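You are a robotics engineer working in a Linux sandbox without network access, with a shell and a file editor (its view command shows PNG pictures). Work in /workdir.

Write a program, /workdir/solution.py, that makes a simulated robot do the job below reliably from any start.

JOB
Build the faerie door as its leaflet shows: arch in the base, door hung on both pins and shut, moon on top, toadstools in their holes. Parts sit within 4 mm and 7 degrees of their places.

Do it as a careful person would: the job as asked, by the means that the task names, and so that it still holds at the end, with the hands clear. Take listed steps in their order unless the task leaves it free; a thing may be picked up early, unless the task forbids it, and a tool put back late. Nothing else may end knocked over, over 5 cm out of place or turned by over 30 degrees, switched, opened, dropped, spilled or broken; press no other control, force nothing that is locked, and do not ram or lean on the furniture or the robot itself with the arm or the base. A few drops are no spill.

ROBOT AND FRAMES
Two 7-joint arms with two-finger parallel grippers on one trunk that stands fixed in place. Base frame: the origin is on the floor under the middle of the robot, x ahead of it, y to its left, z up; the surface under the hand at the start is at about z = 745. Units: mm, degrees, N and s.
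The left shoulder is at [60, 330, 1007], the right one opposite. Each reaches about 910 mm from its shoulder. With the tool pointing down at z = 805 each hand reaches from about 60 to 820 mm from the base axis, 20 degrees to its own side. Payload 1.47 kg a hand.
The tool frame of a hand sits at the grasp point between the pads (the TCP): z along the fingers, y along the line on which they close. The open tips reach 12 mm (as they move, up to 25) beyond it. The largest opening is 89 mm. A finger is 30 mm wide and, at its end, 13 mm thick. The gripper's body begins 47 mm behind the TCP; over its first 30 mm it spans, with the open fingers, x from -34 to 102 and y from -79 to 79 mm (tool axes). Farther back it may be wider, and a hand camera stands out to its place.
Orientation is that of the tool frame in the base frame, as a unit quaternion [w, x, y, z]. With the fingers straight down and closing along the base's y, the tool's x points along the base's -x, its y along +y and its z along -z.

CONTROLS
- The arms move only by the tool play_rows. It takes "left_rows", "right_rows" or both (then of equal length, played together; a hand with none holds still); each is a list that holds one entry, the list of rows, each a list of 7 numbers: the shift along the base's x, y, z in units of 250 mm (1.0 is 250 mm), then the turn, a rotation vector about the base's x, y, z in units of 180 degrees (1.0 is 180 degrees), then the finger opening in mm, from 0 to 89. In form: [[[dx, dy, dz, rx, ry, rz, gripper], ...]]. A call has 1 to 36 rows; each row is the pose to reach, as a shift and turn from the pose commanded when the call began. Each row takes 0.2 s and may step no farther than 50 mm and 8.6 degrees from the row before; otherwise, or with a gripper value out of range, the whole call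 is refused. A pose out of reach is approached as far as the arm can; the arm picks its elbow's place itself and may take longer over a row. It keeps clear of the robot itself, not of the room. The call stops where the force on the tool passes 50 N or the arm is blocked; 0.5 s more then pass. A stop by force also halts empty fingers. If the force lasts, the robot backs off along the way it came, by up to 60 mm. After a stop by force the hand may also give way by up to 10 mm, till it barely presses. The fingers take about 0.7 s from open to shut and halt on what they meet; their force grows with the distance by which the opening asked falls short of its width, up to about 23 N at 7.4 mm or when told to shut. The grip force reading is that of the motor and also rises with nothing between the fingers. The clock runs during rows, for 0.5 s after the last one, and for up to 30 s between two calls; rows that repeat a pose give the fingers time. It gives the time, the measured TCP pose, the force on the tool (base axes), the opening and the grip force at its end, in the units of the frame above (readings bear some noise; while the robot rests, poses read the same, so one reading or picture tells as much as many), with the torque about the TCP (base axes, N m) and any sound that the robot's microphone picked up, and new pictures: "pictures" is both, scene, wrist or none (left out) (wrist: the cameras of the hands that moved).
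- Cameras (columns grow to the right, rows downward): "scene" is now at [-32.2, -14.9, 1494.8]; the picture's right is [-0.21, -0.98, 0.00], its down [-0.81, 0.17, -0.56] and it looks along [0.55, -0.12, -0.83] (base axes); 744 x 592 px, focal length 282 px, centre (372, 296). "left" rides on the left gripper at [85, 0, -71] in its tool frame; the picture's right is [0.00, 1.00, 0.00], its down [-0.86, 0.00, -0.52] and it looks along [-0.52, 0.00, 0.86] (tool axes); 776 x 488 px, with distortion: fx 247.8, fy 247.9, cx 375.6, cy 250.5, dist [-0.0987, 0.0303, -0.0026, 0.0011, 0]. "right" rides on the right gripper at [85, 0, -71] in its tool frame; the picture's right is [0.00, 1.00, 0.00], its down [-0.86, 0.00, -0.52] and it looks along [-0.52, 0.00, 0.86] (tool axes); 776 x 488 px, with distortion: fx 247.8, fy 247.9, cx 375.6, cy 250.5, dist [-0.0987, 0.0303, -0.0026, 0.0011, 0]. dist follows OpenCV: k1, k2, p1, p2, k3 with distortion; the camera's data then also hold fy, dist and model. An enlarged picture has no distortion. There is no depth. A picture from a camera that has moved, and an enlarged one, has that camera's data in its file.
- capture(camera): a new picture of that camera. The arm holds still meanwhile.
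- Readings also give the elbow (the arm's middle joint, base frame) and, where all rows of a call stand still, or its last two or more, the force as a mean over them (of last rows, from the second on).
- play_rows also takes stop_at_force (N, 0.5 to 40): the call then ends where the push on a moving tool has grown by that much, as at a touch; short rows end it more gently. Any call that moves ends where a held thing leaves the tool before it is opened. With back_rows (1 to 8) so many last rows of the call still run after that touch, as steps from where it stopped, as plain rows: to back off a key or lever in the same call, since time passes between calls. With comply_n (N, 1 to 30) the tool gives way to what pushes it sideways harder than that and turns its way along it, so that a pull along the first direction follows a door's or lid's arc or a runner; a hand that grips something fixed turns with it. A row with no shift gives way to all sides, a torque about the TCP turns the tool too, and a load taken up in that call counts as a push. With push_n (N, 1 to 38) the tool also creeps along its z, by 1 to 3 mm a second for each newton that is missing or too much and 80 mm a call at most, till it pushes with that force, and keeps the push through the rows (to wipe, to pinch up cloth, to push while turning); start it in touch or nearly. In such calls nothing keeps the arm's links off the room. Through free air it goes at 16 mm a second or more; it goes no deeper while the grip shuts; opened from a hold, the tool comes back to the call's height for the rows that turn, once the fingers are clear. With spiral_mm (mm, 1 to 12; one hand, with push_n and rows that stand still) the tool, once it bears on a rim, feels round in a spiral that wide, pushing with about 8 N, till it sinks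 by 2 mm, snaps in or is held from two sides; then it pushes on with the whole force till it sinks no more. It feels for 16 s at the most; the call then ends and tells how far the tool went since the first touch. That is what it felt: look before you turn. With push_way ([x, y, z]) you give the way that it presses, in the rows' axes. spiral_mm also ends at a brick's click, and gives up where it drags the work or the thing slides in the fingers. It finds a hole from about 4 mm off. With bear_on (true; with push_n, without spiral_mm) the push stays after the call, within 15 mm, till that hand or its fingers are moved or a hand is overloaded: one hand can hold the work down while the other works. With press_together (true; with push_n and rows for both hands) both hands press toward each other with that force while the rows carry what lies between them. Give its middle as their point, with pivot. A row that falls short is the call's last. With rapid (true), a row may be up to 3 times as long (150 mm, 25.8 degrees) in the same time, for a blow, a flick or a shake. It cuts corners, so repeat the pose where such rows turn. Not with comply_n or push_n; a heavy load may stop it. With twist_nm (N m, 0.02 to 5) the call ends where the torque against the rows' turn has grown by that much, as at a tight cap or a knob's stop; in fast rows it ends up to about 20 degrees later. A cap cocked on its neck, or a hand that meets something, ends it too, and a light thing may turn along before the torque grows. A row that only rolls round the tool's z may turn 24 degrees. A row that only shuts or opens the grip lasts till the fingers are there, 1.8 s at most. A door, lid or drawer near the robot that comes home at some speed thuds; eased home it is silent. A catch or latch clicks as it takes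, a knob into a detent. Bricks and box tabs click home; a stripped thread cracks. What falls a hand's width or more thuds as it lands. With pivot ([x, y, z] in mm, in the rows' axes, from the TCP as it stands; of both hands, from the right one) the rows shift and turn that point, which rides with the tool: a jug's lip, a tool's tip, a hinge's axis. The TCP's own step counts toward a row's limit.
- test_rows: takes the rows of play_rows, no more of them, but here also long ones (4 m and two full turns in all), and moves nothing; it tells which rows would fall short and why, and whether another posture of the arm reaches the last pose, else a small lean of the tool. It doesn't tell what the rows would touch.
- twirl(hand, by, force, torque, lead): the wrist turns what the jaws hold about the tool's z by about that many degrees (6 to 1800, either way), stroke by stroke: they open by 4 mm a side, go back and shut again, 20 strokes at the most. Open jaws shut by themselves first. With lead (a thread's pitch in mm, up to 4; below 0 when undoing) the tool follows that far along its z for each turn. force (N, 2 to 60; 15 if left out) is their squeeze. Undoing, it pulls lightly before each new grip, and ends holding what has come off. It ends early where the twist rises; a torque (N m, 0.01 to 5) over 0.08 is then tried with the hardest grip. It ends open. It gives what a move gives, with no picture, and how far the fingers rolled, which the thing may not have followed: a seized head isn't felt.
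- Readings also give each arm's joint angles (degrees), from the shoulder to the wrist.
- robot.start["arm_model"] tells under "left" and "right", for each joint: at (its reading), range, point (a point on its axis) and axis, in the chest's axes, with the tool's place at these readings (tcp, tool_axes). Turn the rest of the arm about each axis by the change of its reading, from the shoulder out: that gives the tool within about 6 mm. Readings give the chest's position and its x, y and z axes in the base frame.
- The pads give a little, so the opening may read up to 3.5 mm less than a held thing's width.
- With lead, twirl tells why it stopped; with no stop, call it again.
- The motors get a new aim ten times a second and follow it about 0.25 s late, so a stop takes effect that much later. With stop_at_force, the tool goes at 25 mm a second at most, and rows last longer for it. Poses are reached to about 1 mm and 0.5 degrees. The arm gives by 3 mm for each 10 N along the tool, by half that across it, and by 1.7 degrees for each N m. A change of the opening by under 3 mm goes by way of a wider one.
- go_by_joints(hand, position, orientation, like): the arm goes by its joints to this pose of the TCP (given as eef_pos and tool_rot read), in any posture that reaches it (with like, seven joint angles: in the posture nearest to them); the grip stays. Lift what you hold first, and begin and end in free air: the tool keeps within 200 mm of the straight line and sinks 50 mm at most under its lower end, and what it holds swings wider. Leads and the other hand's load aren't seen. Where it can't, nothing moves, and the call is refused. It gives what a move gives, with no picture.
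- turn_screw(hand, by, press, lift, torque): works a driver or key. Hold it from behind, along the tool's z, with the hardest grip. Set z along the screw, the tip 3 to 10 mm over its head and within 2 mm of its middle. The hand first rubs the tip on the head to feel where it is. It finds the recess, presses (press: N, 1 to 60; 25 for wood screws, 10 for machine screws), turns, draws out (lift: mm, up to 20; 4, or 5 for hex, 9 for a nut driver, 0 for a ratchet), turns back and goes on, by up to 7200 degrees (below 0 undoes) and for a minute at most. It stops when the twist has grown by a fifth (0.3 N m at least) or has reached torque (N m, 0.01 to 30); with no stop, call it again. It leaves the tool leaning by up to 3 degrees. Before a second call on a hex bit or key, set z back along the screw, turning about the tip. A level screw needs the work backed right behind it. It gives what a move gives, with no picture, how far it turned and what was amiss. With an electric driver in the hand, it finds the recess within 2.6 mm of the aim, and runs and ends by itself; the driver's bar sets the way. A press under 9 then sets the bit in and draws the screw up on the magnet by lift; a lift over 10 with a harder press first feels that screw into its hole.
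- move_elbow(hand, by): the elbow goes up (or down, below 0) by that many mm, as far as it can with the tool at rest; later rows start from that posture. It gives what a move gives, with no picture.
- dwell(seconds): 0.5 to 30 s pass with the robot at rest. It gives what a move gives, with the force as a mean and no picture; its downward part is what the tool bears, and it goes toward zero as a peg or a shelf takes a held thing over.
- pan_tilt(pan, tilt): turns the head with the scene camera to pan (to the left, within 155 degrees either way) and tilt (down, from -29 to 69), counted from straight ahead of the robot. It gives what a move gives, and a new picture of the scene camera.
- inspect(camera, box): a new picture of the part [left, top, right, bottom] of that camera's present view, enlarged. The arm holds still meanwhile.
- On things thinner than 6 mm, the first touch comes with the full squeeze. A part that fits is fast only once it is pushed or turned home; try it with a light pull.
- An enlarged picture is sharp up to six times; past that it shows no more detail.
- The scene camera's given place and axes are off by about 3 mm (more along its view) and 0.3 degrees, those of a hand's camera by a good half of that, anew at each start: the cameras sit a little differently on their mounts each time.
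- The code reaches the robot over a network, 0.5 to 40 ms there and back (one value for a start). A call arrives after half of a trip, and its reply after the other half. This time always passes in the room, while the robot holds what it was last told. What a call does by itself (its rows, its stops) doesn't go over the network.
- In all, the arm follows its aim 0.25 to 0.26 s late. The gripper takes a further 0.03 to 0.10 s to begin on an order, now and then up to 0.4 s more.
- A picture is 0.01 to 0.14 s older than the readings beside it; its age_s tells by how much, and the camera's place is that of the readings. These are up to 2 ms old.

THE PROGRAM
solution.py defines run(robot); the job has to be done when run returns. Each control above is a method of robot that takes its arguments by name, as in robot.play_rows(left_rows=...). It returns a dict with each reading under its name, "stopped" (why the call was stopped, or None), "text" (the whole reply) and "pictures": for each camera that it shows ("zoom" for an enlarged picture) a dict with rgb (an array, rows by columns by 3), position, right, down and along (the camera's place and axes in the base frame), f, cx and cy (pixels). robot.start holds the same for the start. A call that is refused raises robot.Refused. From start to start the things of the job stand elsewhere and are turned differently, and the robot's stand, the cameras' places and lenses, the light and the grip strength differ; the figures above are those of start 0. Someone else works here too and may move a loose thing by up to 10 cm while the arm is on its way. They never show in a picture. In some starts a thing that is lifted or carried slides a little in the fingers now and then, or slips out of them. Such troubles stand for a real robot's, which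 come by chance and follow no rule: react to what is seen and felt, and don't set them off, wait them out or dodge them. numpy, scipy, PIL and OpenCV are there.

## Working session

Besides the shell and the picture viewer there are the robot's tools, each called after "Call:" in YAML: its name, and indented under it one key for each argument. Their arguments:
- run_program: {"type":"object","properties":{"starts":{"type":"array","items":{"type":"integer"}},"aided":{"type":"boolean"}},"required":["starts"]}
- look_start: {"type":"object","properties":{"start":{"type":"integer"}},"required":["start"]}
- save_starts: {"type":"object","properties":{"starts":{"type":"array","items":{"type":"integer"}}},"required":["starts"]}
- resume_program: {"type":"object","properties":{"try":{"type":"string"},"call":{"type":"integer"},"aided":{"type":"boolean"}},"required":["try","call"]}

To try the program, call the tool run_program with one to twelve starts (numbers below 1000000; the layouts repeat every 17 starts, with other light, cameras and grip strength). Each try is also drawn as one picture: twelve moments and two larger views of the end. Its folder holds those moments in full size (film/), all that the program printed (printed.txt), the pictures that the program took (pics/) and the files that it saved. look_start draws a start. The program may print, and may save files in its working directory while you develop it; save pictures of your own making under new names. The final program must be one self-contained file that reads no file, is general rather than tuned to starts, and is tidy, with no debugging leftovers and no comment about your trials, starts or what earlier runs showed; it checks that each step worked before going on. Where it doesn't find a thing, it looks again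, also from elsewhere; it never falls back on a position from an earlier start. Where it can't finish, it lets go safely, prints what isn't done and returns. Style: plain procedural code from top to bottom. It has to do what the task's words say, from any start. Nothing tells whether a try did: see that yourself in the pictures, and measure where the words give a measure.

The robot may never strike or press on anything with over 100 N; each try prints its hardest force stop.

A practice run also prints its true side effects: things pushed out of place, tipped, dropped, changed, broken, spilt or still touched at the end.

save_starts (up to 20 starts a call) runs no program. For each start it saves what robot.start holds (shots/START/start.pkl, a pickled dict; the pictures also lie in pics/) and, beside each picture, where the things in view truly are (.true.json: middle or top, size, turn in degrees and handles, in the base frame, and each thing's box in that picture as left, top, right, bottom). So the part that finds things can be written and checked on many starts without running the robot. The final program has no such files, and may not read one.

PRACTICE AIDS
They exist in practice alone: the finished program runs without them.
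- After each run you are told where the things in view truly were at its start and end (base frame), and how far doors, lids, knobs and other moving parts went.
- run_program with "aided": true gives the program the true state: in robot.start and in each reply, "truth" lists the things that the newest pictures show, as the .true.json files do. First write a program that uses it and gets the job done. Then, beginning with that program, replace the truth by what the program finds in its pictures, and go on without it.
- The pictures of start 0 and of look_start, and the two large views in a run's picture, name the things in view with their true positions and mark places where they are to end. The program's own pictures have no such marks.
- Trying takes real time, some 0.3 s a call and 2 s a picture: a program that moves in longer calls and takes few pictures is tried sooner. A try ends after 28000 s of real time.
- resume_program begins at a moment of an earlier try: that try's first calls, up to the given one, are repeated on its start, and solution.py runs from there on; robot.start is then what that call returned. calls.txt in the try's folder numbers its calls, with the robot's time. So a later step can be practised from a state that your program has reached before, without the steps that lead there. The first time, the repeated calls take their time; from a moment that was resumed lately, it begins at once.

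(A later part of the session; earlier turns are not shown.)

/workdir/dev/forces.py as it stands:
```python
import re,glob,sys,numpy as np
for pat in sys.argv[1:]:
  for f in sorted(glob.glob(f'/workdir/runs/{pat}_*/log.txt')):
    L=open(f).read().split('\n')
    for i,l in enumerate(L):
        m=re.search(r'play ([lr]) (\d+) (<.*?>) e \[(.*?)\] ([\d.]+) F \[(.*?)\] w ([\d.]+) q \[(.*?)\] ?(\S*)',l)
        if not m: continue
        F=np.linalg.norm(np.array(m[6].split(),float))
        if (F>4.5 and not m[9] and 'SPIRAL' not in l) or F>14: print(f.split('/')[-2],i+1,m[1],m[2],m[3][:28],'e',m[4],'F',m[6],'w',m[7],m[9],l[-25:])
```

```bash
cd /workdir && cat dev/src/40_arms.py
```

```text
# ---------------------------------------------------------------- arms

HANDS = ('left', 'right')
DOWN = np.diag([-1.0, 1, -1])
# An idle hand waits here, out of the way and with its camera on the work.
PARKED = dict(left=pose((390, 400, 1170), turn(Z, -75) @ DOWN @ turn(Y, -38)),
              right=pose((370, -330, 1170), turn(Z, 55) @ DOWN @ turn(Y, -36)))
LOWEST_JOINTS = np.array([-170, -110, -1, 21, -165, 14, -167])
HIGHEST_JOINTS = np.array([170, 110, 1, 163, 165, 160, 167])
# How near a hand may come to each thing.
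MARGINS = dict(table=0.7, board=0.7, base=1, arch=1, door=2, moon=3, red=3, purple=3, leaflet=6, tray=7,
               clutter=0, wall=0, bounds=0, unknown=0)

STATE = {}  # the robot, and its newest readings
GRIP = {}   # the opening last asked of each hand
HELD = {}   # for a hand that holds a part: its name, and its pose in the tool frame
WORLD = {}  # the pose of each thing and zone


class Setback(Exception):
    """A step did not go as planned."""


def command(control, **arguments):
    try:
        reply = getattr(STATE['robot'], control)(**arguments)
    except STATE['robot'].Refused as refusal:
        raise Setback(f'{control} was refused: {refusal}')
    STATE.update(reply)
    return reply


def tool(hand):
    w, x, y, z = STATE[hand + '_tool_rot']
    return pose(STATE[hand + '_eef_pos'], Rotation.from_quat([x, y, z, w]).as_matrix())


def joints(hand):
    return np.array(STATE[hand + '_joint angles'], float)


def other_hand(hand):
    return HANDS[hand == 'left']


def forward(hand, q):
    """The tool's pose, and a point on and the direction of each joint's axis."""
    model = STATE['arm_model'][hand]
    R, p = np.array(STATE['chest axes'], float).T, np.array(STATE['chest position'], float)
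    points, axes = [], []
    for point, axis, change in zip(np.array(model['point']), np.array(model['axis']), q - model['at']):
        points.append(R @ point + p)
        axes.append(R @ axis)
        R = R @ turn(axis, change)
        p = points[-1] - R @ point
    return pose(R @ model['tcp'] + p, R @ np.array(model['tool_axes']).T), np.array(points), np.array(axes)


def shoulder(hand):
    return STATE['chest position'] + np.array(STATE['arm_model'][hand]['point'][0]) @ STATE['chest axes']


def solve(hand, T, q):
    """Joint angles near q that bring the tool to T with the elbow upright, or None."""
    free = np.array([1, 1, 0, 1, 1, 1, 1])
    q = q * free + (q[2], 0, 0, 0, 0, 0, 0)
    for _ in range(20):
        now, points, axes = forward(hand, q)
        error = np.r_[(T[:3, 3] - now[:3, 3]) / 300, cv2.Rodrigues(T[:3, :3] @ now[:3, :3].T)[0].ravel()]
        if np.linalg.norm(error) < 0.003:
            return q
        J = np.r_[np.cross(axes, now[:3, 3] - points).T / 300, axes.T] * free
        step = J.T @ np.linalg.solve(J @ J.T + 0.002 * np.eye(6), error)
        q = q + np.degrees(step) * min(1, 0.5 / abs(step).max())
    return None


def posture(hand, T, near=None):
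    """Like solve, but within the joints' ranges, or at least no farther out of them than near."""
    if near is None:
        _, points, axes = forward(hand, np.zeros(7))
        x, y, _ = apply(T, (0, 0, -250)) - points[0]
        near = np.array([np.degrees(np.arctan2(y, x)) * axes[0, 2], 0, 0, 105, 0, 75, 0])
        now, _, axes = forward(hand, near)
        twist = now[:3, :3].T @ T[:3, :3]
        spin = np.degrees(np.arctan2(twist[1, 0] - twist[0, 1], twist[0, 0] + twist[1, 1])) * (axes[6] @ now[:3, 2])
        q = solve(hand, T, near + (0, 0, 0, 0, 0, 0, spin))
        q = q if q is None else (q + 180) % 360 - 180
    else:
        q = solve(hand, T, near)
    lowest, highest = np.minimum(LOWEST_JOINTS, near - 1), np.maximum(HIGHEST_JOINTS, near + 1)
    return q if q is not None and (q > lowest).all() and (q < highest).all() else None


def arm_balls(hand, q):
    """Centres and radii of balls that cover the forearm and wrist (eight), the foot and upper arm (three), the hand."""
    T, points, _ = forward(hand, q)
    forearm = [points[3] + share * (points[5] - points[3]) for share in np.linspace(0, 1, 6)]
    upper = [points[1] - 130 * Z, points[1], (points[1] + points[3]) / 2]
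    wrist, gripper = apply(T, [(0, 0, -265), (0, 0, -200)]), apply(T, [(0, 0, -90), (75, 0, -90), (0, 0, -10)])
    radii = np.array([80, 75, 70, 65, 65, 65, 60, 55, 65, 80, 75, 95, 45, 65])
    return np.array([*forearm, *wrist, *upper, *gripper]), radii


@lru_cache(maxsize=None)
def parked_balls(hand):
    return arm_balls(hand, posture(hand, PARKED[hand]))


def arms_gap(balls, radii, theirs, their_radii):
    """The room between two arms. The robot lets no wrist come close to the other shoulder."""
    gap = np.linalg.norm(balls[:, None] - theirs, axis=2) - radii[:, None] - their_radii
    gap[4:8, 8:11] -= 40
    return gap.min()


def room(hand, T, q, opening, load=None, ignore=(), extra=0):
    """How many mm the arm, the hand and its load have to spare, up to 25. Loose parts get an extra margin."""
    fingers, (balls, radii) = hand_shape(round(opening)), arm_balls(hand, q)
    spare = arms_gap(balls, radii, *parked_balls(other_hand(hand)))
    own = apply(T, fingers['points'])
    carried = apply(T @ load[1], SHAPES[load[0]]['points']) if load else np.zeros((0, 3))
    for name, place in WORLD.items():
        shape = SHAPES[name]
        if name in ignore or spare < 0:
            continue
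        gap = min(least_gap(shape, place, carried), (gaps(shape, apply(inverse(place), balls[:8])) - radii[:8]).min())
        if shape['radius'] < 100:
            gap = min(gap, least_gap(fingers, T, apply(place, shape['points'])))
        else:
            gap = min(gap, least_gap(shape, place, own))
        spare = min(spare, gap - MARGINS[name] - extra * (name in ('moon', 'red', 'purple')))
    return min(spare, 25.0)


def line(A, B, step=25.0, degrees=7.0):
    distance, turned = apart(A, B)
    count = int(max(distance / step, turned / degrees)) + 1
    return [between(A, B, (i + 1) / count) for i in range(count)]


def route(hand, start, q0, end, q1, opening, load=None):
    """A low path with room to spare between two poses: up, across and down. None if there is none."""
    first, last = (dict(T=T, q=q, spare=room(hand, T, q, opening, load), cost=0) for T, q in ((start, q0), (end, q1)))

    def walk(poses, q, wanted):
        for T in poses:
            before, q = q, posture(hand, T, q)
            if q is None or abs(q - before).max() > 30:
                return None
            spare = room(hand, T, q, opening, load)
            if spare < wanted(T):
                return None
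        return dict(T=T, q=q, spare=spare)

    def tops(foot):
        found = [foot]
        for inward in (0, 0.5):
            way, top = Z + inward * unit((shoulder(hand) - foot['T'][:3, 3]) * (1, 1, 0)), foot
            for rise in (30, 65, 110, 160, 220, 290):
                poses = line(top['T'], shifted(foot['T'], rise * way))
                top = walk(poses, top['q'], lambda T: min(foot['spare'] - 1.5, 6))
                if top is None or top['T'][2, 3] > 1200:
                    break
                found.append(dict(top, cost=rise * (1 + inward)))
        return found

    def across(a, b):
        def wanted(T):
            return min([16] + [top['spare'] - 1.5 + 0.15 * np.linalg.norm((T - top['T'])[:3, 3]) for top in (a, b)])
        count = int(max(apart(a['T'], b['T'])[0] / 25, abs(b['q'] - a['q']).sum() / 7)) + 1
        qs = np.linspace(a['q'], b['q'], count + 1)[1:]
        points = np.linspace(a['T'][:3, 3], b['T'][:3, 3], count + 1)[1:]
        poses = [pose(p, forward(hand, q)[0][:3, :3]) for p, q in zip(points[:-1], qs)] + [b['T']]
        likely = all(walk([poses[i]], qs[i], wanted) for i in {count // 2, count // 4, 3 * count // 4})
        return poses if likely and walk(poses, a['q'], wanted) else None

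    direct = min(first['spare'], last['spare']) > 6 and across(first, last)
    if direct:
        return direct
    pairs = product(tops(first), tops(last))
    for a, b in sorted(pairs, key=lambda pair: sum(top['cost'] - 12 * min(top['spare'], 16) for top in pair)):
        poses = across(a, b)
        if poses:
            return line(start, a['T'], 18) + [a['T']] + poses + [b['T']] + line(b['T'], end, 14)
    return None


def play(hand, poses, opening=None, **options):
    """Moves through the poses. Gives why it stopped early, or None."""
    GRIP[hand] = GRIP[hand] if opening is None else float(opening)
    for first in range(0, len(poses), 36):
        start = tool(hand)
        rows, last = [], start
        for T in poses[first:first + 36]:
            last = line(last, T, 48, 8.4)[0]
            rows.append([*((last[:3, 3] - start[:3, 3]) / 250).tolist(),
                         *(turn_vector(last[:3, :3] @ start[:3, :3].T) / 180).tolist(), GRIP[hand]])
        reply = command('play_rows', **{hand + '_rows': [rows]}, **options)
        empty = 'left the tool' in str(reply['stopped']) or reply[hand + '_grip_width'] < 2
        if hand in HELD and GRIP[hand] == 0 and empty:
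            raise Setback(f'the {HELD.pop(hand)[0]} left the fingers')
        if reply['stopped']:
            return reply['stopped']
    return None


def follow(hand, poses, opening=None):
    stopped = play(hand, poses + 3 * poses[-1:], opening)
    distance, turned = apart(tool(hand), poses[-1])
    if stopped or distance > 8 or turned > 4:
        raise Setback(f'the {hand} arm did not get there ({stopped})')


def settle(hand, T, **options):
    """A short straight move, corrected till the tool reads T as nearly as the joints allow."""
    for _ in range(3):
        stopped = play(hand, line(tool(hand), T, 4 if options else 12, 3), **options)
        distance, turned = apart(tool(hand), T)
        if stopped or (distance < 0.8 and turned < 0.5):
            return stopped
    return None


def feel(hand, T, step, force):
    """Goes straight to T in short steps, but no farther than a touch. Gives whether it touched."""
    return bool(play(hand, line(tool(hand), T, step, 2), stop_at_force=force))


def carry(hand, poses):
    """Follows a path by touch, as a load may slide in the fingers and meet something; then it backs off a little."""
    path = [tool(hand)] + poses
    if play(hand, poses, stop_at_force=3):
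        passed = path[:max(1, np.argmin([sum(apart(tool(hand), T)) for T in path]))]
        back = next((T for T in passed[::-1] if sum(apart(tool(hand), T)) > 15), path[0])
        follow(hand, line(tool(hand), back, 6, 3))
    else:
        follow(hand, poses[-1:])


def swing(hand, T):
    """Goes to T by the joints, with the elbow upright. For free air only."""
    x, y, z, w = Rotation.from_matrix(T[:3, :3]).as_quat().tolist()
    like = posture(hand, T)
    command('go_by_joints', hand=hand, position=T[:3, 3].tolist(), orientation=[w, x, y, z],
            like=(joints(hand) if like is None else like).tolist())


def parked(hand):
    return max(apart(tool(hand), PARKED[hand])) < 10


def way_to(hand, T, opening):
    """How the hand and its load get to T: the pose to swing out to if it is parked, and the path on; or None."""
    q1, load, start = posture(hand, T), HELD.get(hand), tool(hand)
    if q1 is None:
        return None
    if parked(hand):
        ready = posture(hand, pose((440, 110 if hand == 'left' else -110, WORLD['table'][2, 3] + 340), DOWN))
        q0 = np.r_[ready[:6], q1[6]]
        start = forward(hand, q0)[0]
    else:
        q0 = solve(hand, start, joints(hand))
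    width = STATE[hand + '_grip_width'] if load else opening
    poses = route(hand, start, joints(hand) if q0 is None else q0, T, q1, width, load)
    return poses and (start, poses)


def travel(hand, T, opening=89):
    """Takes the hand and its load to T, with the other arm out of the way. Gives whether there was a clear path."""
    way = way_to(hand, T, opening)
    if way:
        park(other_hand(hand))
        if parked(hand):
            swing(hand, way[0])
        if hand in HELD:
            carry(hand, way[1])
        else:
            follow(hand, way[1], opening)
        sag = forward(hand, posture(hand, T))[1][3, 2] - forward(hand, joints(hand))[1][3, 2]
        if sag > 35 and apart(tool(hand), T)[0] < 10:
            command('move_elbow', hand=hand, by=float(sag))
    return bool(way)


def go_up(hand):
    """Takes the hand up till it is over everything on the table.

    It goes aside, best towards its shoulder, only where it would not reach or would meet the other arm.
    """
    T, height = tool(hand), WORLD['table'][2, 3] + 270
    theirs = arm_balls(other_hand(hand), joints(other_hand(hand)))
    inward = unit((shoulder(hand) - T[:3, 3]) * (1, 1, 0))
    asides = [0 * X] + [mm * turn(Z, bearing) @ inward for mm in (10, 20, 40) for bearing in (0, 45, -45, 90, -90)]

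    def strain(step):
        q = solve(hand, step, joints(hand))
        if q is None:
            return np.linalg.norm(step[:3, 3] - shoulder(hand))
        return max(0, 40 - q[3], -arms_gap(*arm_balls(hand, q), *theirs))

    if T[2, 3] < height - 5:
        path = line(T, shifted(T, -min(height - T[2, 3], 30) * T[:3, 2]), 8)
        while path[-1][2, 3] < height - 5:
            path.append(min((shifted(path[-1], 20 * Z + aside) for aside in asides), key=strain))
        play(hand, path)


def park(hand):
    if not parked(hand):
        go_up(hand)
        swing(hand, PARKED[hand])
```

Call:
run_program:
  starts: [85,86,87,88,89,90,91,92,93,100]

```text
start 85: the program ran to its end; ended at 719 s after 320 calls; force stops 0; side effects: none; picture: runs/031_start85/film.png
truly, at the start (base frame, mm): mossy base middle [449.0, -344.0, 768.0], turned -12.0 degrees; stone arch middle [502.0, -11.0, 835.0], turned -98.0 degrees; teal faerie door middle [396.0, 12.0, 810.0], turned -98.0 degrees; gold moon topper middle [492.0, -106.0, 772.0], turned -176.0 degrees; red toadstool middle [359.0, -208.0, 792.0], turned 141.0 degrees; purple toadstool middle [344.0, -21.0, 783.0], turned -62.0 degrees; purple t-shirt middle [431.0, -588.0, 783.0]; laundry tray middle [427.0, -580.0, 772.0], turned -90.0 degrees; faerie door project board middle [420.0, -131.0, 755.0], turned -98.0 degrees; door leaflet middle [715.0, 87.0, 878.0], turned -90.0 degrees
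truly, at the end (base frame, mm): mossy base middle [448.0, -344.0, 768.0], turned -12.0 degrees; stone arch middle [454.0, -320.0, 848.0], turned -12.0 degrees; teal faerie door middle [444.0, -328.0, 842.0], turned -11.0 degrees; gold moon topper middle [455.0, -313.0, 938.0], turned -12.0 degrees; red toadstool middle [511.0, -385.0, 805.0], turned 145.0 degrees; purple toadstool middle [370.0, -357.0, 796.0], turned -177.0 degrees; folded green t-shirt middle [407.0, 355.0, 776.0], turned -89.0 degrees; folded green t-shirt middle [417.0, 359.0, 755.0], turned -91.0 degrees; half moon middle [372.0, 553.0, 751.0], turned -65.0 degrees
moon: the moon left the fingers
purple: the purple is not where it was
The faerie door is built.
calls 320 pics 132 clock 718.6 real 605

start 86: the program ran to its end; ended at 546 s after 257 calls; force stops 0; side effects: none; picture: runs/031_start86/film.png
truly, at the start (base frame, mm): mossy base middle [437.0, -92.0, 768.0], turned -81.0 degrees; stone arch middle [490.0, 109.0, 835.0], turned -90.0 degrees; teal faerie door middle [382.0, 118.0, 810.0], turned -90.0 degrees; gold moon topper middle [247.0, -91.0, 763.0], turned 95.0 degrees; red toadstool middle [327.0, 129.0, 792.0], turned -171.0 degrees; purple toadstool middle [435.0, -266.0, 774.0], turned -134.0 degrees; faerie door project board middle [426.0, -20.0, 755.0], turned -90.0 degrees; folded green t-shirt middle [407.0, 455.0, 776.0], turned -89.0 degrees; folded green t-shirt middle [417.0, 460.0, 755.0], turned -91.0 degrees; purple t-shirt middle [431.0, -488.0, 783.0]; door leaflet middle [727.0, 261.0, 878.0], turned -84.0 degrees; laundry tray middle [427.0, -480.0, 772.0], turned -90.0 degrees
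truly, at the end (base frame, mm): mossy base middle [437.0, -92.0, 768.0], turned -81.0 degrees; stone arch middle [462.0, -88.0, 848.0], turned -81.0 degrees; teal faerie door middle [450.0, -82.0, 842.0], turned -81.0 degrees; gold moon topper middle [469.0, -87.0, 938.0], turned 99.0 degrees; red toadstool middle [422.0, -165.0, 805.0], turned -173.0 degrees; purple toadstool middle [397.0, -24.0, 796.0], turned -134.0 degrees; folded green t-shirt middle [407.0, 455.0, 776.0], turned -89.0 degrees; folded green t-shirt middle [417.0, 460.0, 755.0], turned -91.0 degrees; purple t-shirt middle [431.0, -488.0, 783.0]; laundry tray middle [427.0, -480.0, 772.0], turned -90.0 degrees
The faerie door is built.
calls 257 pics 104 clock 546.1 real 475

start 87: the program ran to its end; ended at 798 s after 361 calls; force stops 0; side effects: none; picture: runs/031_start87/film.png
truly, at the start (base frame, mm): mossy base middle [494.0, -282.0, 768.0], turned -96.0 degrees; stone arch middle [539.0, -56.0, 835.0], turned -96.0 degrees; teal faerie door middle [432.0, -36.0, 810.0], turned -96.0 degrees; gold moon topper middle [594.0, -32.0, 772.0], turned 75.0 degrees; red toadstool middle [315.0, -289.0, 792.0], turned 171.0 degrees; purple toadstool middle [614.0, -152.0, 774.0], turned -153.0 degrees; folded green t-shirt middle [457.0, 305.0, 776.0], turned -89.0 degrees; half moon middle [422.0, 503.0, 751.0], turned -65.0 degrees; sign letter i middle [512.0, 530.0, 751.0], turned -55.0 degrees; folded green t-shirt middle [467.0, 309.0, 755.0], turned -91.0 degrees; sign letter a middle [337.0, 497.0, 751.0], turned -70.0 degrees; sign letter e middle [422.0, 570.0, 751.0], turned -102.0 degrees; gibbous moon middle [342.0, 570.0, 751.0], turned -50.0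 degrees; gold scroll middle [514.0, 624.0, 752.0], turned -98.0 degrees; crescent moon middle [417.0, 640.0, 751.0], turned -120.0 degrees; sign letter s middle [337.0, 644.0, 751.0], turned -110.0 degrees
truly, at the end (base frame, mm): mossy base middle [494.0, -282.0, 768.0], turned -96.0 degrees; stone arch middle [519.0, -285.0, 848.0], turned -96.0 degrees; teal faerie door middle [509.0, -277.0, 842.0], turned -96.0 degrees; gold moon topper middle [526.0, -286.0, 938.0], turned -96.0 degrees; red toadstool middle [459.0, -347.0, 805.0], turned 86.0 degrees; purple toadstool middle [473.0, -206.0, 796.0], turned 74.0 degrees; folded green t-shirt middle [457.0, 305.0, 776.0], turned -89.0 degrees; folded green t-shirt middle [467.0, 309.0, 755.0], turned -91.0 degrees; half moon middle [422.0, 503.0, 751.0], turned -65.0 degrees; sign letter a middle [337.0, 497.0, 751.0], turned -70.0 degrees
moon: the moon left the fingers
moon: the purple is not where it was
The faerie door is built.
calls 361 pics 151 clock 798.2 real 675

start 88: the program ran to its end; ended at 547 s after 247 calls; force stops 0; side effects: none; picture: runs/031_start88/film.png
truly, at the start (base frame, mm): mossy base middle [504.0, -144.0, 768.0], turned 127.0 degrees; stone arch middle [486.0, 98.0, 835.0], turned -90.0 degrees; teal faerie door middle [378.0, 105.0, 810.0], turned -90.0 degrees; gold moon topper middle [235.0, -71.0, 763.0], turned 49.0 degrees; red toadstool middle [326.0, -48.0, 792.0], turned 18.0 degrees; purple toadstool middle [311.0, 36.0, 783.0], turned 171.0 degrees; faerie door project board middle [424.0, -32.0, 755.0], turned -90.0 degrees; door leaflet middle [737.0, 160.0, 878.0], turned -90.0 degrees; folded green t-shirt middle [407.0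, 405.0, 776.0], turned -89.0 degrees; folded green t-shirt middle [417.0, 410.0, 755.0], turned -91.0 degrees; purple t-shirt middle [431.0, -538.0, 783.0]; laundry tray middle [427.0, -530.0, 772.0], turned -90.0 degrees
truly, at the end (base frame, mm): mossy base middle [504.0, -144.0, 768.0], turned 127.0 degrees; stone arch middle [484.0, -158.0, 848.0], turned 127.0 degrees; teal faerie door middle [497.0, -158.0, 842.0], turned 127.0 degrees; gold moon topper middle [479.0, -162.0, 938.0], turned 127.0 degrees; red toadstool middle [485.0, -74.0, 805.0], turned 19.0 degrees; purple toadstool middle [571.0, -186.0, 796.0], turned 173.0 degrees; folded green t-shirt middle [407.0, 405.0, 776.0], turned -89.0 degrees; folded green t-shirt middle [417.0, 410.0, 755.0], turned -91.0 degrees; purple t-shirt middle [431.0, -538.0, 783.0]
The faerie door is built.
calls 247 pics 100 clock 546.8 real 427

start 89: the program ran to its end; ended at 537 s after 238 calls; force stops 0; side effects: none; picture: runs/031_start89/film.png
truly, at the start (base frame, mm): mossy base middle [560.0, -49.0, 768.0], turned -9.0 degrees; stone arch middle [531.0, 184.0, 835.0], turned -90.0 degrees; teal faerie door middle [423.0, 192.0, 810.0], turned -90.0 degrees; gold moon topper middle [463.0, 115.0, 772.0], turned -39.0 degrees; red toadstool middle [462.0, -211.0, 783.0], turned -55.0 degrees; purple toadstool middle [292.0, -29.0, 774.0], turned -140.0 degrees; faerie door project board middle [468.0, 54.0, 755.0], turned -90.0 degrees; purple t-shirt middle [481.0, -438.0, 783.0]; laundry tray middle [477.0, -430.0, 772.0], turned -90.0 degrees; door leaflet middle [762.0, 295.0, 878.0], turned -92.0 degrees; folded green t-shirt middle [457.0, 505.0, 776.0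], turned -89.0 degrees
truly, at the end (base frame, mm): mossy base middle [560.0, -49.0, 768.0], turned -9.0 degrees; stone arch middle [564.0, -25.0, 848.0], turned -9.0 degrees; teal faerie door middle [555.0, -35.0, 842.0], turned -9.0 degrees; gold moon topper middle [565.0, -19.0, 938.0], turned -9.0 degrees; red toadstool middle [623.0, -85.0, 805.0], turned -53.0 degrees; purple toadstool middle [482.0, -67.0, 796.0], turned -133.0 degrees; folded green t-shirt middle [457.0, 505.0, 776.0], turned -89.0 degrees; purple t-shirt middle [481.0, -438.0, 783.0]; folded green t-shirt middle [467.0, 510.0, 755.0], turned -91.0 degrees; laundry tray middle [477.0, -430.0, 772.0], turned -90.0 degrees
The faerie door is built.
calls 238 pics 99 clock 537.1 real 419

start 90: the program ran to its end; ended at 629 s after 277 calls; force stops 0; side effects: none; picture: runs/031_start90/film.png
truly, at the start (base frame, mm): mossy base middle [509.0, -199.0, 768.0], turned -44.0 degrees; stone arch middle [489.0, 82.0, 835.0], turned -90.0 degrees; teal faerie door middle [380.0, 91.0, 810.0], turned -90.0 degrees; gold moon topper middle [338.0, -304.0, 752.0], turned -138.0 degrees; red toadstool middle [261.0, 58.0, 783.0], turned -77.0 degrees; purple toadstool middle [442.0, -33.0, 783.0], turned -170.0 degrees; purple t-shirt middle [431.0, -538.0, 783.0]; laundry tray middle [427.0, -530.0, 772.0], turned -90.0 degrees; faerie door project board middle [424.0, -47.0, 755.0], turned -90.0 degrees; door leaflet middle [693.0, 227.0, 878.0], turned -88.0 degrees
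truly, at the end (base frame, mm): mossy base middle [509.0, -199.0, 768.0], turned -44.0 degrees; stone arch middle [526.0, -182.0, 848.0], turned -45.0 degrees; teal faerie door middle [513.0, -184.0, 842.0], turned -44.0 degrees; gold moon topper middle [531.0, -177.0, 938.0], turned -45.0 degrees; red toadstool middle [539.0, -267.0, 805.0], turned -76.0 degrees; purple toadstool middle [437.0, -169.0, 796.0], turned -166.0 degrees; folded green t-shirt middle [407.0, 405.0, 776.0], turned -89.0 degrees; folded green t-shirt middle [417.0, 409.0, 755.0], turned -91.0 degrees; purple t-shirt middle [431.0, -538.0, 783.0]
door: the door left the fingers
The faerie door is built.
calls 277 pics 108 clock 628.7 real 476

start 91: the program ran to its end; ended at 696 s after 304 calls; force stops 0; side effects: none; picture: runs/031_start91/film.png
truly, at the start (base frame, mm): mossy base middle [626.0, -206.0, 768.0], turned -68.0 degrees; stone arch middle [580.0, 40.0, 835.0], turned -90.0 degrees; teal faerie door middle [472.0, 48.0, 810.0], turned -90.0 degrees; gold moon topper middle [341.0, -272.0, 760.0], turned -156.0 degrees; red toadstool middle [379.0, -313.0, 766.0], turned -175.0 degrees; purple toadstool middle [338.0, -204.0, 774.0], turned 13.0 degrees; faerie door project board middle [517.0, -90.0, 755.0], turned -90.0 degrees; folded green t-shirt middle [507.0, 356.0, 776.0], turned -89.0 degrees; folded green t-shirt middle [517.0, 360.0, 755.0], turned -91.0 degrees; door leaflet middle [823.0, 140.0, 878.0], turned -90.0 degrees
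truly, at the end (base frame, mm): mossy base middle [626.0, -206.0, 768.0], turned -68.0 degrees; stone arch middle [649.0, -197.0, 848.0], turned -68.0 degrees; teal faerie door middle [636.0, -194.0, 842.0], turned -68.0 degrees; gold moon topper middle [655.0, -194.0, 938.0], turned -68.0 degrees; red toadstool middle [627.0, -279.0, 805.0], turned 136.0 degrees; purple toadstool middle [571.0, -148.0, 796.0], turned 61.0 degrees; folded green t-shirt middle [507.0, 356.0, 776.0], turned -89.0 degrees; folded green t-shirt middle [517.0, 360.0, 755.0], turned -91.0 degrees; sign letter a middle [387.0, 547.0, 751.0], turned -70.0 degrees
The faerie door is built.
calls 304 pics 124 clock 696.3 real 599

start 92: the program ran to its end; ended at 661 s after 286 calls; force stops 0; side effects: none; picture: runs/031_start92/film.png
truly, at the start (base frame, mm): mossy base middle [614.0, -78.0, 768.0], turned 91.0 degrees; stone arch middle [580.0, 140.0, 835.0], turned -90.0 degrees; teal faerie door middle [472.0, 148.0, 810.0], turned -90.0 degrees; gold moon topper middle [346.0, 112.0, 763.0], turned -75.0 degrees; red toadstool middle [479.0, 57.0, 792.0], turned 71.0 degrees; purple toadstool middle [378.0, -123.0, 783.0], turned -103.0 degrees; faerie door project board middle [517.0, 10.0, 755.0], turned -90.0 degrees; folded green t-shirt middle [507.0, 456.0, 776.0], turned -89.0 degrees; folded green t-shirt middle [517.0, 460.0, 755.0], turned -91.0 degrees; door leaflet middle [822.0, 100.0, 878.0], turned -91.0 degrees
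truly, at the end (base frame, mm): mossy base middle [614.0, -78.0, 768.0], turned 91.0 degrees; stone arch middle [590.0, -78.0, 848.0], turned 91.0 degrees; teal faerie door middle [600.0, -86.0, 842.0], turned 92.0 degrees; gold moon topper middle [583.0, -78.0, 938.0], turned -88.0 degrees; red toadstool middle [640.0, -9.0, 805.0], turned 80.0 degrees; purple toadstool middle [645.0, -151.0, 796.0], turned -103.0 degrees; folded green t-shirt middle [507.0, 456.0, 776.0], turned -89.0 degrees; folded green t-shirt middle [517.0, 460.0, 755.0], turned -91.0 degrees; purple t-shirt middle [531.0, -488.0, 783.0]
red: the red is not where it was
The faerie door is built.
calls 286 pics 120 clock 661.4 real 507

start 93: the program ran to its end; ended at 569 s after 242 calls; force stops 0; side effects: none; picture: runs/031_start93/film.png
truly, at the start (base frame, mm): mossy base middle [490.0, -262.0, 768.0], turned -97.0 degrees; stone arch middle [521.0, 8.0, 835.0], turned -90.0 degrees; teal faerie door middle [413.0, 15.0, 810.0], turned -90.0 degrees; gold moon topper middle [633.0, -165.0, 763.0], turned 58.0 degrees; red toadstool middle [638.0, -81.0, 783.0], turned 9.0 degrees; purple toadstool middle [373.0, -399.0, 774.0], turned -138.0 degrees; purple t-shirt middle [481.0, -638.0, 783.0]; laundry tray middle [477.0, -630.0, 772.0], turned -90.0 degrees; faerie door project board middle [459.0, -123.0, 755.0], turned -90.0 degrees; folded green t-shirt middle [457.0, 305.0, 776.0], turned -89.0 degrees; folded green t-shirt middle [467.0, 310.0, 755.0], turned -91.0 degrees
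truly, at the end (base frame, mm): mossy base middle [490.0, -262.0, 768.0], turned -97.0 degrees; stone arch middle [514.0, -265.0, 848.0], turned -97.0 degrees; teal faerie door middle [505.0, -256.0, 842.0], turned -97.0 degrees; gold moon topper middle [521.0, -266.0, 938.0], turned 83.0 degrees; red toadstool middle [455.0, -327.0, 805.0], turned 13.0 degrees; purple toadstool middle [471.0, -184.0, 796.0], turned -75.0 degrees; folded green t-shirt middle [457.0, 305.0, 776.0], turned -89.0 degrees; folded green t-shirt middle [467.0, 310.0, 755.0], turned -91.0 degrees; half moon middle [422.0, 503.0, 751.0], turned -65.0 degrees; sign letter a middle [337.0, 497.0, 751.0], turned -70.0 degrees
The faerie door is built.
calls 242 pics 107 clock 568.6 real 445

start 100: the program ran to its end; ended at 840 s after 403 calls; force stops 0; side effects: none; picture: runs/031_start100/film.png
truly, at the start (base frame, mm): mossy base middle [489.0, -66.0, 768.0], turned -154.0 degrees; stone arch middle [488.0, 109.0, 835.0], turned -91.0 degrees; teal faerie door middle [380.0, 118.0, 810.0], turned -91.0 degrees; gold moon topper middle [262.0, 51.0, 763.0], turned 141.0 degrees; red toadstool middle [604.0, 148.0, 762.0], turned 98.0 degrees; purple toadstool middle [234.0, -173.0, 774.0], turned -16.0 degrees; faerie door project board middle [422.0, -20.0, 755.0], turned -91.0 degrees; folded green t-shirt middle [407.0, 455.0, 776.0], turned -89.0 degrees; folded green t-shirt middle [417.0, 460.0, 755.0], turned -91.0 degrees
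truly, at the end (base frame, mm): mossy base middle [489.0, -66.0, 768.0], turned -154.0 degrees; stone arch middle [499.0, -89.0, 848.0], turned -154.0 degrees; teal faerie door middle [502.0, -75.0, 842.0], turned -154.0 degrees; gold moon topper middle [502.0, -94.0, 938.0], turned -154.0 degrees; red toadstool middle [416.0, -72.0, 805.0], turned 141.0 degrees; purple toadstool middle [542.0, -8.0, 796.0], turned -14.0 degrees; folded green t-shirt middle [407.0, 455.0, 776.0], turned -89.0 degrees; folded green t-shirt middle [417.0, 460.0, 755.0], turned -91.0 degrees; purple t-shirt middle [431.0, -488.0, 783.0]; laundry tray middle [427.0, -480.0, 772.0], turned -90.0 degrees
red: the red left the fingers
red: the red left the fingers
The faerie door is built.
calls 403 pics 160 clock 839.5 real 619
```

```bash
cd /workdir && cat dev/judge.py && python3 dev/judge.py <<'E'
85 448 -344 -12 454 -320 848 -12 444 -328 842 -11 455 -313 938 -12 511 -385 805 370 -357 796
86 437 -92 -81 462 -88 848 -81 450 -82 842 -81 469 -87 938 99 422 -165 805 397 -24 796
87 494 -282 -96 519 -285 848 -96 509 -277 842 -96 526 -286 938 -96 459 -347 805 473 -206 796
88 504 -144 127 484 -158 848 127 497 -158 842 127 479 -162 938 127 485 -74 805 571 -186 796
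89 560 -49 -9 564 -25 848 -9 555 -35 842 -9 565 -19 938 -9 623 -85 805 482 -67 796
90 509 -199 -44 526 -182 848 -45 513 -184 842 -44 531 -177 938 -45 539 -267 805 437 -169 796
91 626 -206 -68 649 -197 848 -68 636 -194 842 -68 655 -194 938 -68 627 -279 805 571 -148 796
92 614 -78 91 590 -78 848 91 600 -86 842 92 583 -78 938 -88 640 -9 805 645 -151 796
93 490 -262 -97 514 -265 848 -97 505 -256 842 -97 521 -266 938 83 455 -327 805 471 -184 796
100 489 -66 -154 499 -89 848 -154 502 -75 842 -154 502 -94 938 -154 416 -72 805 542 -8 796
E
python3 dev/forces.py 031; python3 dev/stat.py 031 200
```

```text
"""each input line: start, base x y yaw, arch x y z yaw, door x y z yaw, moon x y z yaw, red x y z, purple x y z"""
import sys,numpy as np
P=dict(arch=(0,25.7,848),door=(-7.9,14.65,842),moon=(0,32,938),red=(68,-26,805),purple=(-73.9,-28,796))
for l in sys.stdin:
    v=[float(w) for w in l.split()]
    if not v: continue
    s,bx,by,a=v[:4];v=v[4:];c,si=np.cos(np.radians(a)),np.sin(np.radians(a));out=[];ok=True
    for n,(x,y,z) in P.items():
        p,v=v[:3],v[3:];d=np.linalg.norm(np.array(p)-(bx+c*x-si*y,by+si*x+c*y,z));t=0
        if n in('arch','door','moon'):
            m=180 if n=='moon' else 360;t=(v[0]-a+m/2)%m-m/2;v=v[1:]
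        out.append(f'{n} {d:.1f}mm {t:+.0f}d');ok&=d<4 and abs(t)<7
    print(int(s),'OK ' if ok else 'BAD',' | '.join(out))
85 OK  arch 1.3mm +0d | door 0.7mm +1d | moon 0.5mm +0d | red 2.4mm +0d | purple 1.0mm +0d
86 OK  arch 0.4mm +0d | door 0.3mm +0d | moon 0.4mm +0d | red 1.8mm +0d | purple 1.0mm +0d
87 OK  arch 0.6mm +0d | door 1.4mm +0d | moon 0.7mm +0d | red 2.0mm +0d | purple 1.0mm +0d
88 OK  arch 1.6mm +0d | door 1.1mm +0d | moon 1.4mm +0d | red 1.2mm +0d | purple 0.2mm +0d
89 OK  arch 1.4mm +0d | door 1.8mm +0d | moon 1.6mm +0d | red 0.3mm +0d | purple 2.0mm +0d
90 OK  arch 1.7mm -1d | door 1.1mm +0d | moon 1.0mm -1d | red 2.2mm +0d | purple 1.3mm +0d
91 OK  arch 1.0mm +0d | door 1.0mm +0d | moon 0.7mm +0d | red 0.4mm +0d | purple 1.4mm +0d
92 OK  arch 1.8mm +0d | door 0.5mm +1d | moon 1.1mm +1d | red 1.3mm +0d | purple 1.8mm +0d
93 OK  arch 1.5mm +0d | door 0.5mm +0d | moon 0.8mm +0d | red 1.1mm +0d | purple 1.3mm +0d
100 OK  arch 1.3mm +0d | door 0.9mm +0d | moon 1.3mm +0d | red 0.7mm +0d | purple 1.2mm +0d
031_start100 survey |arch:l(0,0,0) ok[2.7] |door:l(0,0,0) ok[2.5] shut_door |moon:r(2,0,180) ok[2.5] |red:l(0,-70,0) !!the red left the fingers survey |red:l(0,-50,0) !!the red left the fingers survey |red:l(1,-13
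031_start85 survey |arch:r(0,0,0) ok[2.6] |door:r(0,0,0) ok[2.1] shut_door |moon:r(2,0,0) !!the moon left the fingers survey |moon:r(2,-50,0) slid(4mm,3d) MISS[10.7] ok[1.9] |red:r(0,-10,0) ok[2.6] |purple:r(0,10
031_start86 survey |arch:l(0,0,0) MISS[16.2] ok[2.4] |door:l(0,0,0) ok[2.9] shut_door |moon:l(2,0,180) ok[2.3] |red:r(0,0,0) ok[2.5] |purple:r(0,0,180) ok[2.7] left[]
031_start87 survey |arch:r(0,0,0) ok[2.7] |door:r(0,0,0) slid(26mm,7d) ok[3.2] shut_door |moon:r(2,0,180) !!the moon left the fingers survey |purple:r(0,20,0) !!the purple is not where it was |purple:r(0,-40,0) t
031_start88 survey |arch:l(0,0,0) ok[2.5] |door:r(0,0,0) slid(19mm,1d) ok[2.9] shut_door |moon:l(1,0,180) slid(3mm,0d) ok[5.4 5.4] |red:r(0,0,180) ok[2.6] |purple:r(0,0,0) ok[2.3] left[]
031_start89 survey |arch:l(0,0,0) ok[2.4] |door:l(0,0,0) ok[2.9] shut_door |moon:l(2,0,180) ok[2.8] |red:r(0,0,180) slid(3mm,2d) ok[1.7] |purple:r(0,0,180) ok[2.3] left[]
031_start90 survey |arch:r(0,0,0) ok[2.8] |door:r(0,0,0) !!the door left the fingers survey |door:l(0,0,0) ok[3.2] shut_door |moon:r(2,-70,0) ok[2.] |red:r(0,0,0) ok[3.4] |purple:r(0,0,180) ok[2.3] left[]
031_start91 survey |arch:r(0,0,0) ok[2.3] |door:r(0,0,0) ok[3.3] shut_door |red:r(1,-80,180) toboard slid(4mm,4d) ok[3.4] |moon:l(0,-50,180) toboard slid(5mm,2d) ok[2.6] |moon:r(2,0,0) ok[2.2] |red:r(0,-30,180) o
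031_start92 survey |arch:l(0,0,0) ok[2.2] |door:r(0,0,0) slid(6mm,1d) ok[2.3] shut_door |moon:r(2,0,0) ok[2.5] |red:r(0,0,0) !!the red is not where it was survey |red:r(0,-50,180) slid(4mm,4d) MISS[15.6] ok[15.7 
031_start93 survey |arch:r(0,0,0) ok[2.6] |door:r(0,0,0) ok[10.6 2.6] shut_door |moon:r(1,0,180) ok[2.3] |red:r(0,0,180) ok[2.9] |purple:r(0,-10,180) slid(2mm,4d) MISS[15.] ok[2.9] left[]
```

```bash
cd /workdir && cat dev/src/90_dev.py; cat dev/forces.py; for d in runs/031_*; do echo == $d; grep -n "stop" $d/log.txt | head -3; done | head -60
```

```text
# ======== development logging
import time as _time, pickle as _pickle, os as _os, json as _json, traceback as _tb
_LOG = open('log.txt', 'w', buffering=1)
_os.makedirs('shots', exist_ok=True)
_MOST = [620, 3600]
_D = dict(calls=0, depth=0, n=0, t0=_time.time())
np.set_printoptions(suppress=True, precision=1, linewidth=200)
def _d(x):
    if isinstance(x, np.ndarray) and x.shape == (4, 4):
        return f"<{x[0,3]:.1f},{x[1,3]:.1f},{x[2,3]:.1f} yaw{np.degrees(np.arctan2(x[1,0],x[0,0])):.1f} z({x[0,2]:.3f},{x[1,2]:.3f},{x[2,2]:.2f})>"
    if isinstance(x, dict):
        if 'rgb' in x: return f"#{x.get('n')}"
        if 'kind' in x: return f"grasp{x['kind']}c{x['cost']:.0f}{_d(x['T'])}"
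        if 'host' in x: return f"goal({x['host']}{_d(x['seat'])})"
        return '{' + ','.join(f'{k}={_d(v)}' for k, v in list(x.items())[:3]) + '}' if 'planes' not in x else 'shape'
    if isinstance(x, (list, tuple)): return '[' + ','.join(_d(v) for v in x[:6]) + (f'..{len(x)}' if len(x) > 6 else '') + ']'
    if isinstance(x, np.ndarray): return str(x) if x.size < 8 else f'arr{x.shape}'
    if isinstance(x, float): return f'{x:.2f}'
    return str(x)
def _log(*a): print(f"{_D['calls']:3d} {_time.time()-_D['t0']:4.0f}s " + ' ' * _D['depth'], *a, file=_LOG)
def _wrap(name, enter=True, nargs=3):
    f = globals()[name]
    def g(*a, **k):
        if enter: _log(name, *[_d(x) for x in a[:nargs]], k or '')
        _D['depth'] += 1; t = _time.time()
        try: r = f(*a, **k)
        except Setback as e:
            _log('!!', name, e); raise
        finally: _D['depth'] -= 1
        if not enter: _log(name, *[_d(x) for x in a[:nargs]], '->', _d(r), f'({_time.time()-t:.1f}s)')
        elif r is not None: _log(name, '->', _d(r))
        return r
    globals()[name] = g
for _n in 'take put lower let_go put_down shut_door shove locate survey calibration_views fit_part unfinished recover line_up'.split(): _wrap(_n, nargs=3)
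for _n in 'search search_flat plan_move door_angle next_move'.split(): _wrap(_n, False, 1)
_route = route
def route(*a, **k):
    t = _time.time(); r = _route(*a, **k)
    if r is None or _time.time() - t > 1.5: _log('route', _d(a[1]), _d(a[3]), r and len(r), f'{_time.time()-t:.1f}s')
    return r
_OFF = dict(base=(0,0,14),arch=(0,-6.3,81),door=(-8,-5,56.5),moon=(0,0,18),red=(0,0,38),purple=(0,0,29),board=(0,0,10.5),leaflet=(0,0,132.5),tray=(0,0,27.5))
_NAMES = {'mossy base':'base','stone arch':'arch','teal faerie door':'door','gold moon topper':'moon','red toadstool':'red','purple toadstool':'purple','faerie door project board':'board','door leaflet':'leaflet','laundry tray':'tray'}
def _truth(name, T):
    for t in _D.get('truth') or ():
        if _NAMES.get(t['name']) == name and T is not None and 'tilt' in t:
            return f"ERR{apply(T,_OFF[name])-t['centre']} tilt{angle(T[:3,2],Z):.1f}/{t['tilt']} yaw{(np.degrees(np.arctan2(T[1,0],T[0,0]))-t['yaw']+180)%360-180:.1f}"
    return ''
_measure = measure
def measure(name, T, shots, *a, **k):
    r = _measure(name, T, shots, *a, **k)
    import sys
    who = sys._getframe(1).f_code.co_name
    if who == '<listcomp>': who = sys._getframe(2).f_code.co_name
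    if who == 'measure_part': who = sys._getframe(2 + (sys._getframe(1).f_code.co_name == '<listcomp>')).f_code.co_name
    if who not in ('search', 'measure_hold', 'search_flat'):
        _log('measure', name, _d(shots), _d(r[0]), f'sure {r[1]:.2f} moved {np.array(apart(T, r[0]))}', _truth(name, r[0]))
        _pickle.dump((name, r[0], [s['n'] for s in shots], dict(WORLD)), open('fits.pkl', 'ab'))
    _D.setdefault('sures', []).append(round(r[1], 2))
    return r
_hold = measure_hold
def measure_hold(hand, host):
    name, G = HELD[hand]; _D['sures'] = []; _D['al'] = []
    change = _hold(hand, host); r = HELD[hand][1]
    _log('hold', name, f"#{_D['n']-2}", _D['al'], 'shift', r[:3,3]-G[:3,3], 'turn', turn_vector(r[:3,:3]@G[:3,:3].T), _D['sures'], _truth(name, tool(hand) @ r))
    _pickle.dump((name, tool(hand) @ r, [_D['n']-2, _D['n']-1, _D['n']], dict(WORLD)), open('fits.pkl', 'ab'))
    return change
_align = align
def align(shot, name, reaches, doubt):
    c, m = _align(shot, name, reaches, doubt)
    _D.setdefault('al', []).append(round(m, 2)); _pickle.dump(c, open(f"shots/{shot['n']}.align", 'wb'))
    if doubt > 1: _log('align', name, c[:3,3], turn_vector(c[:3,:3]).round(2).tolist(), round(m, 2))
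    return c, m
_photograph = photograph
def photograph(camera, *a, **k):
    s = _photograph(camera, *a, **k); _D['n'] += 1; s['n'] = _D['n']
    _pickle.dump(dict(jpg=cv2.imencode('.png', _D['raw'])[1], white=WHITE[camera], camera=s['camera'], f=s['f'], centre=s['centre'], cam=camera, mount=MOUNT[camera],
                      hands=[(round(STATE[h + '_grip_width']), tool(h)) for h in HANDS], world=dict(WORLD), links=[T for _, T in s['hands'][2:]], held=dict(HELD), truth=_D.get('truth')), open(f"shots/{s['n']}.pkl", 'wb'))
    return s
_command = command
def command(control, **k):
    _D['calls'] += 1
    if _D['calls'] > _MOST[0] or _time.time() - _D['t0'] > _MOST[1]: raise RuntimeError('dev guard')
    r = _command(control, **k)
    if control == 'inspect':
        _D['raw'] = r['pictures']['zoom']['rgb']; _D['truth'] = (r.get('truth') or []) + ([] if _D.get('tc') != STATE.get('clock_moved') else _D.get('truth') or []); _D['tc'] = STATE.get('clock_moved')
    else: STATE['clock_moved'] = _D['calls']
    if 'heard' in r.get('text', ''): _log('HEARD', r['text'][r['text'].index('heard'):][:60].split('\n')[0])
    return r
_play = play
def play(hand, poses, opening=None, **k):
    r = _play(hand, poses, opening, **k)
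    q = joints(hand); e = tool(hand)[:3,3] - poses[-1][:3,3]
    _log('play', hand[0], len(poses), _d(poses[-1]), 'e', e, f'{apart(tool(hand), poses[-1])[1]:.1f}', 'F', np.array(STATE[hand + '_wrist_force']), 'w', STATE[hand + '_grip_width'], 'q', q.round().astype(int), k.get('stop_at_force', ''), (r or '')[-60:].replace('; the commanded pose is now the measured one', ''), 'SPIRAL' if 'spiral_mm' in k else '')
    return r
_run = run
def run(robot):
    try: _run(robot)
    except Exception:
        _tb.print_exc(file=_LOG); print(_tb.format_exc()[-900:])
    for n in PARTS:
        try: _log('END', n, _d(inverse(WORLD[homes(n)[0]['host']]) @ WORLD[n]))
        except KeyError: pass
    print('calls', _D['calls'], 'pics', _D['n'], 'clock', STATE.get('clock'), 'real', round(_time.time() - _D['t0']))
import re,glob,sys,numpy as np
for pat in sys.argv[1:]:
  for f in sorted(glob.glob(f'/workdir/runs/{pat}_*/log.txt')):
    L=open(f).read().split('\n')
    for i,l in enumerate(L):
        m=re.search(r'play ([lr]) (\d+) (<.*?>) e \[(.*?)\] ([\d.]+) F \[(.*?)\] w ([\d.]+) q \[(.*?)\] ?(\S*)',l)
        if not m: continue
        F=np.linalg.norm(np.array(m[6].split(),float))
        if (F>4.5 and not m[9] and 'SPIRAL' not in l) or F>14: print(f.split('/')[-2],i+1,m[1],m[2],m[3][:28],'e',m[4],'F',m[6],'w',m[7],m[9],l[-25:])
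== runs/031_start100
== runs/031_start85
== runs/031_start86
== runs/031_start87
== runs/031_start88
== runs/031_start89
== runs/031_start90
== runs/031_start91
== runs/031_start92
== runs/031_start93
```

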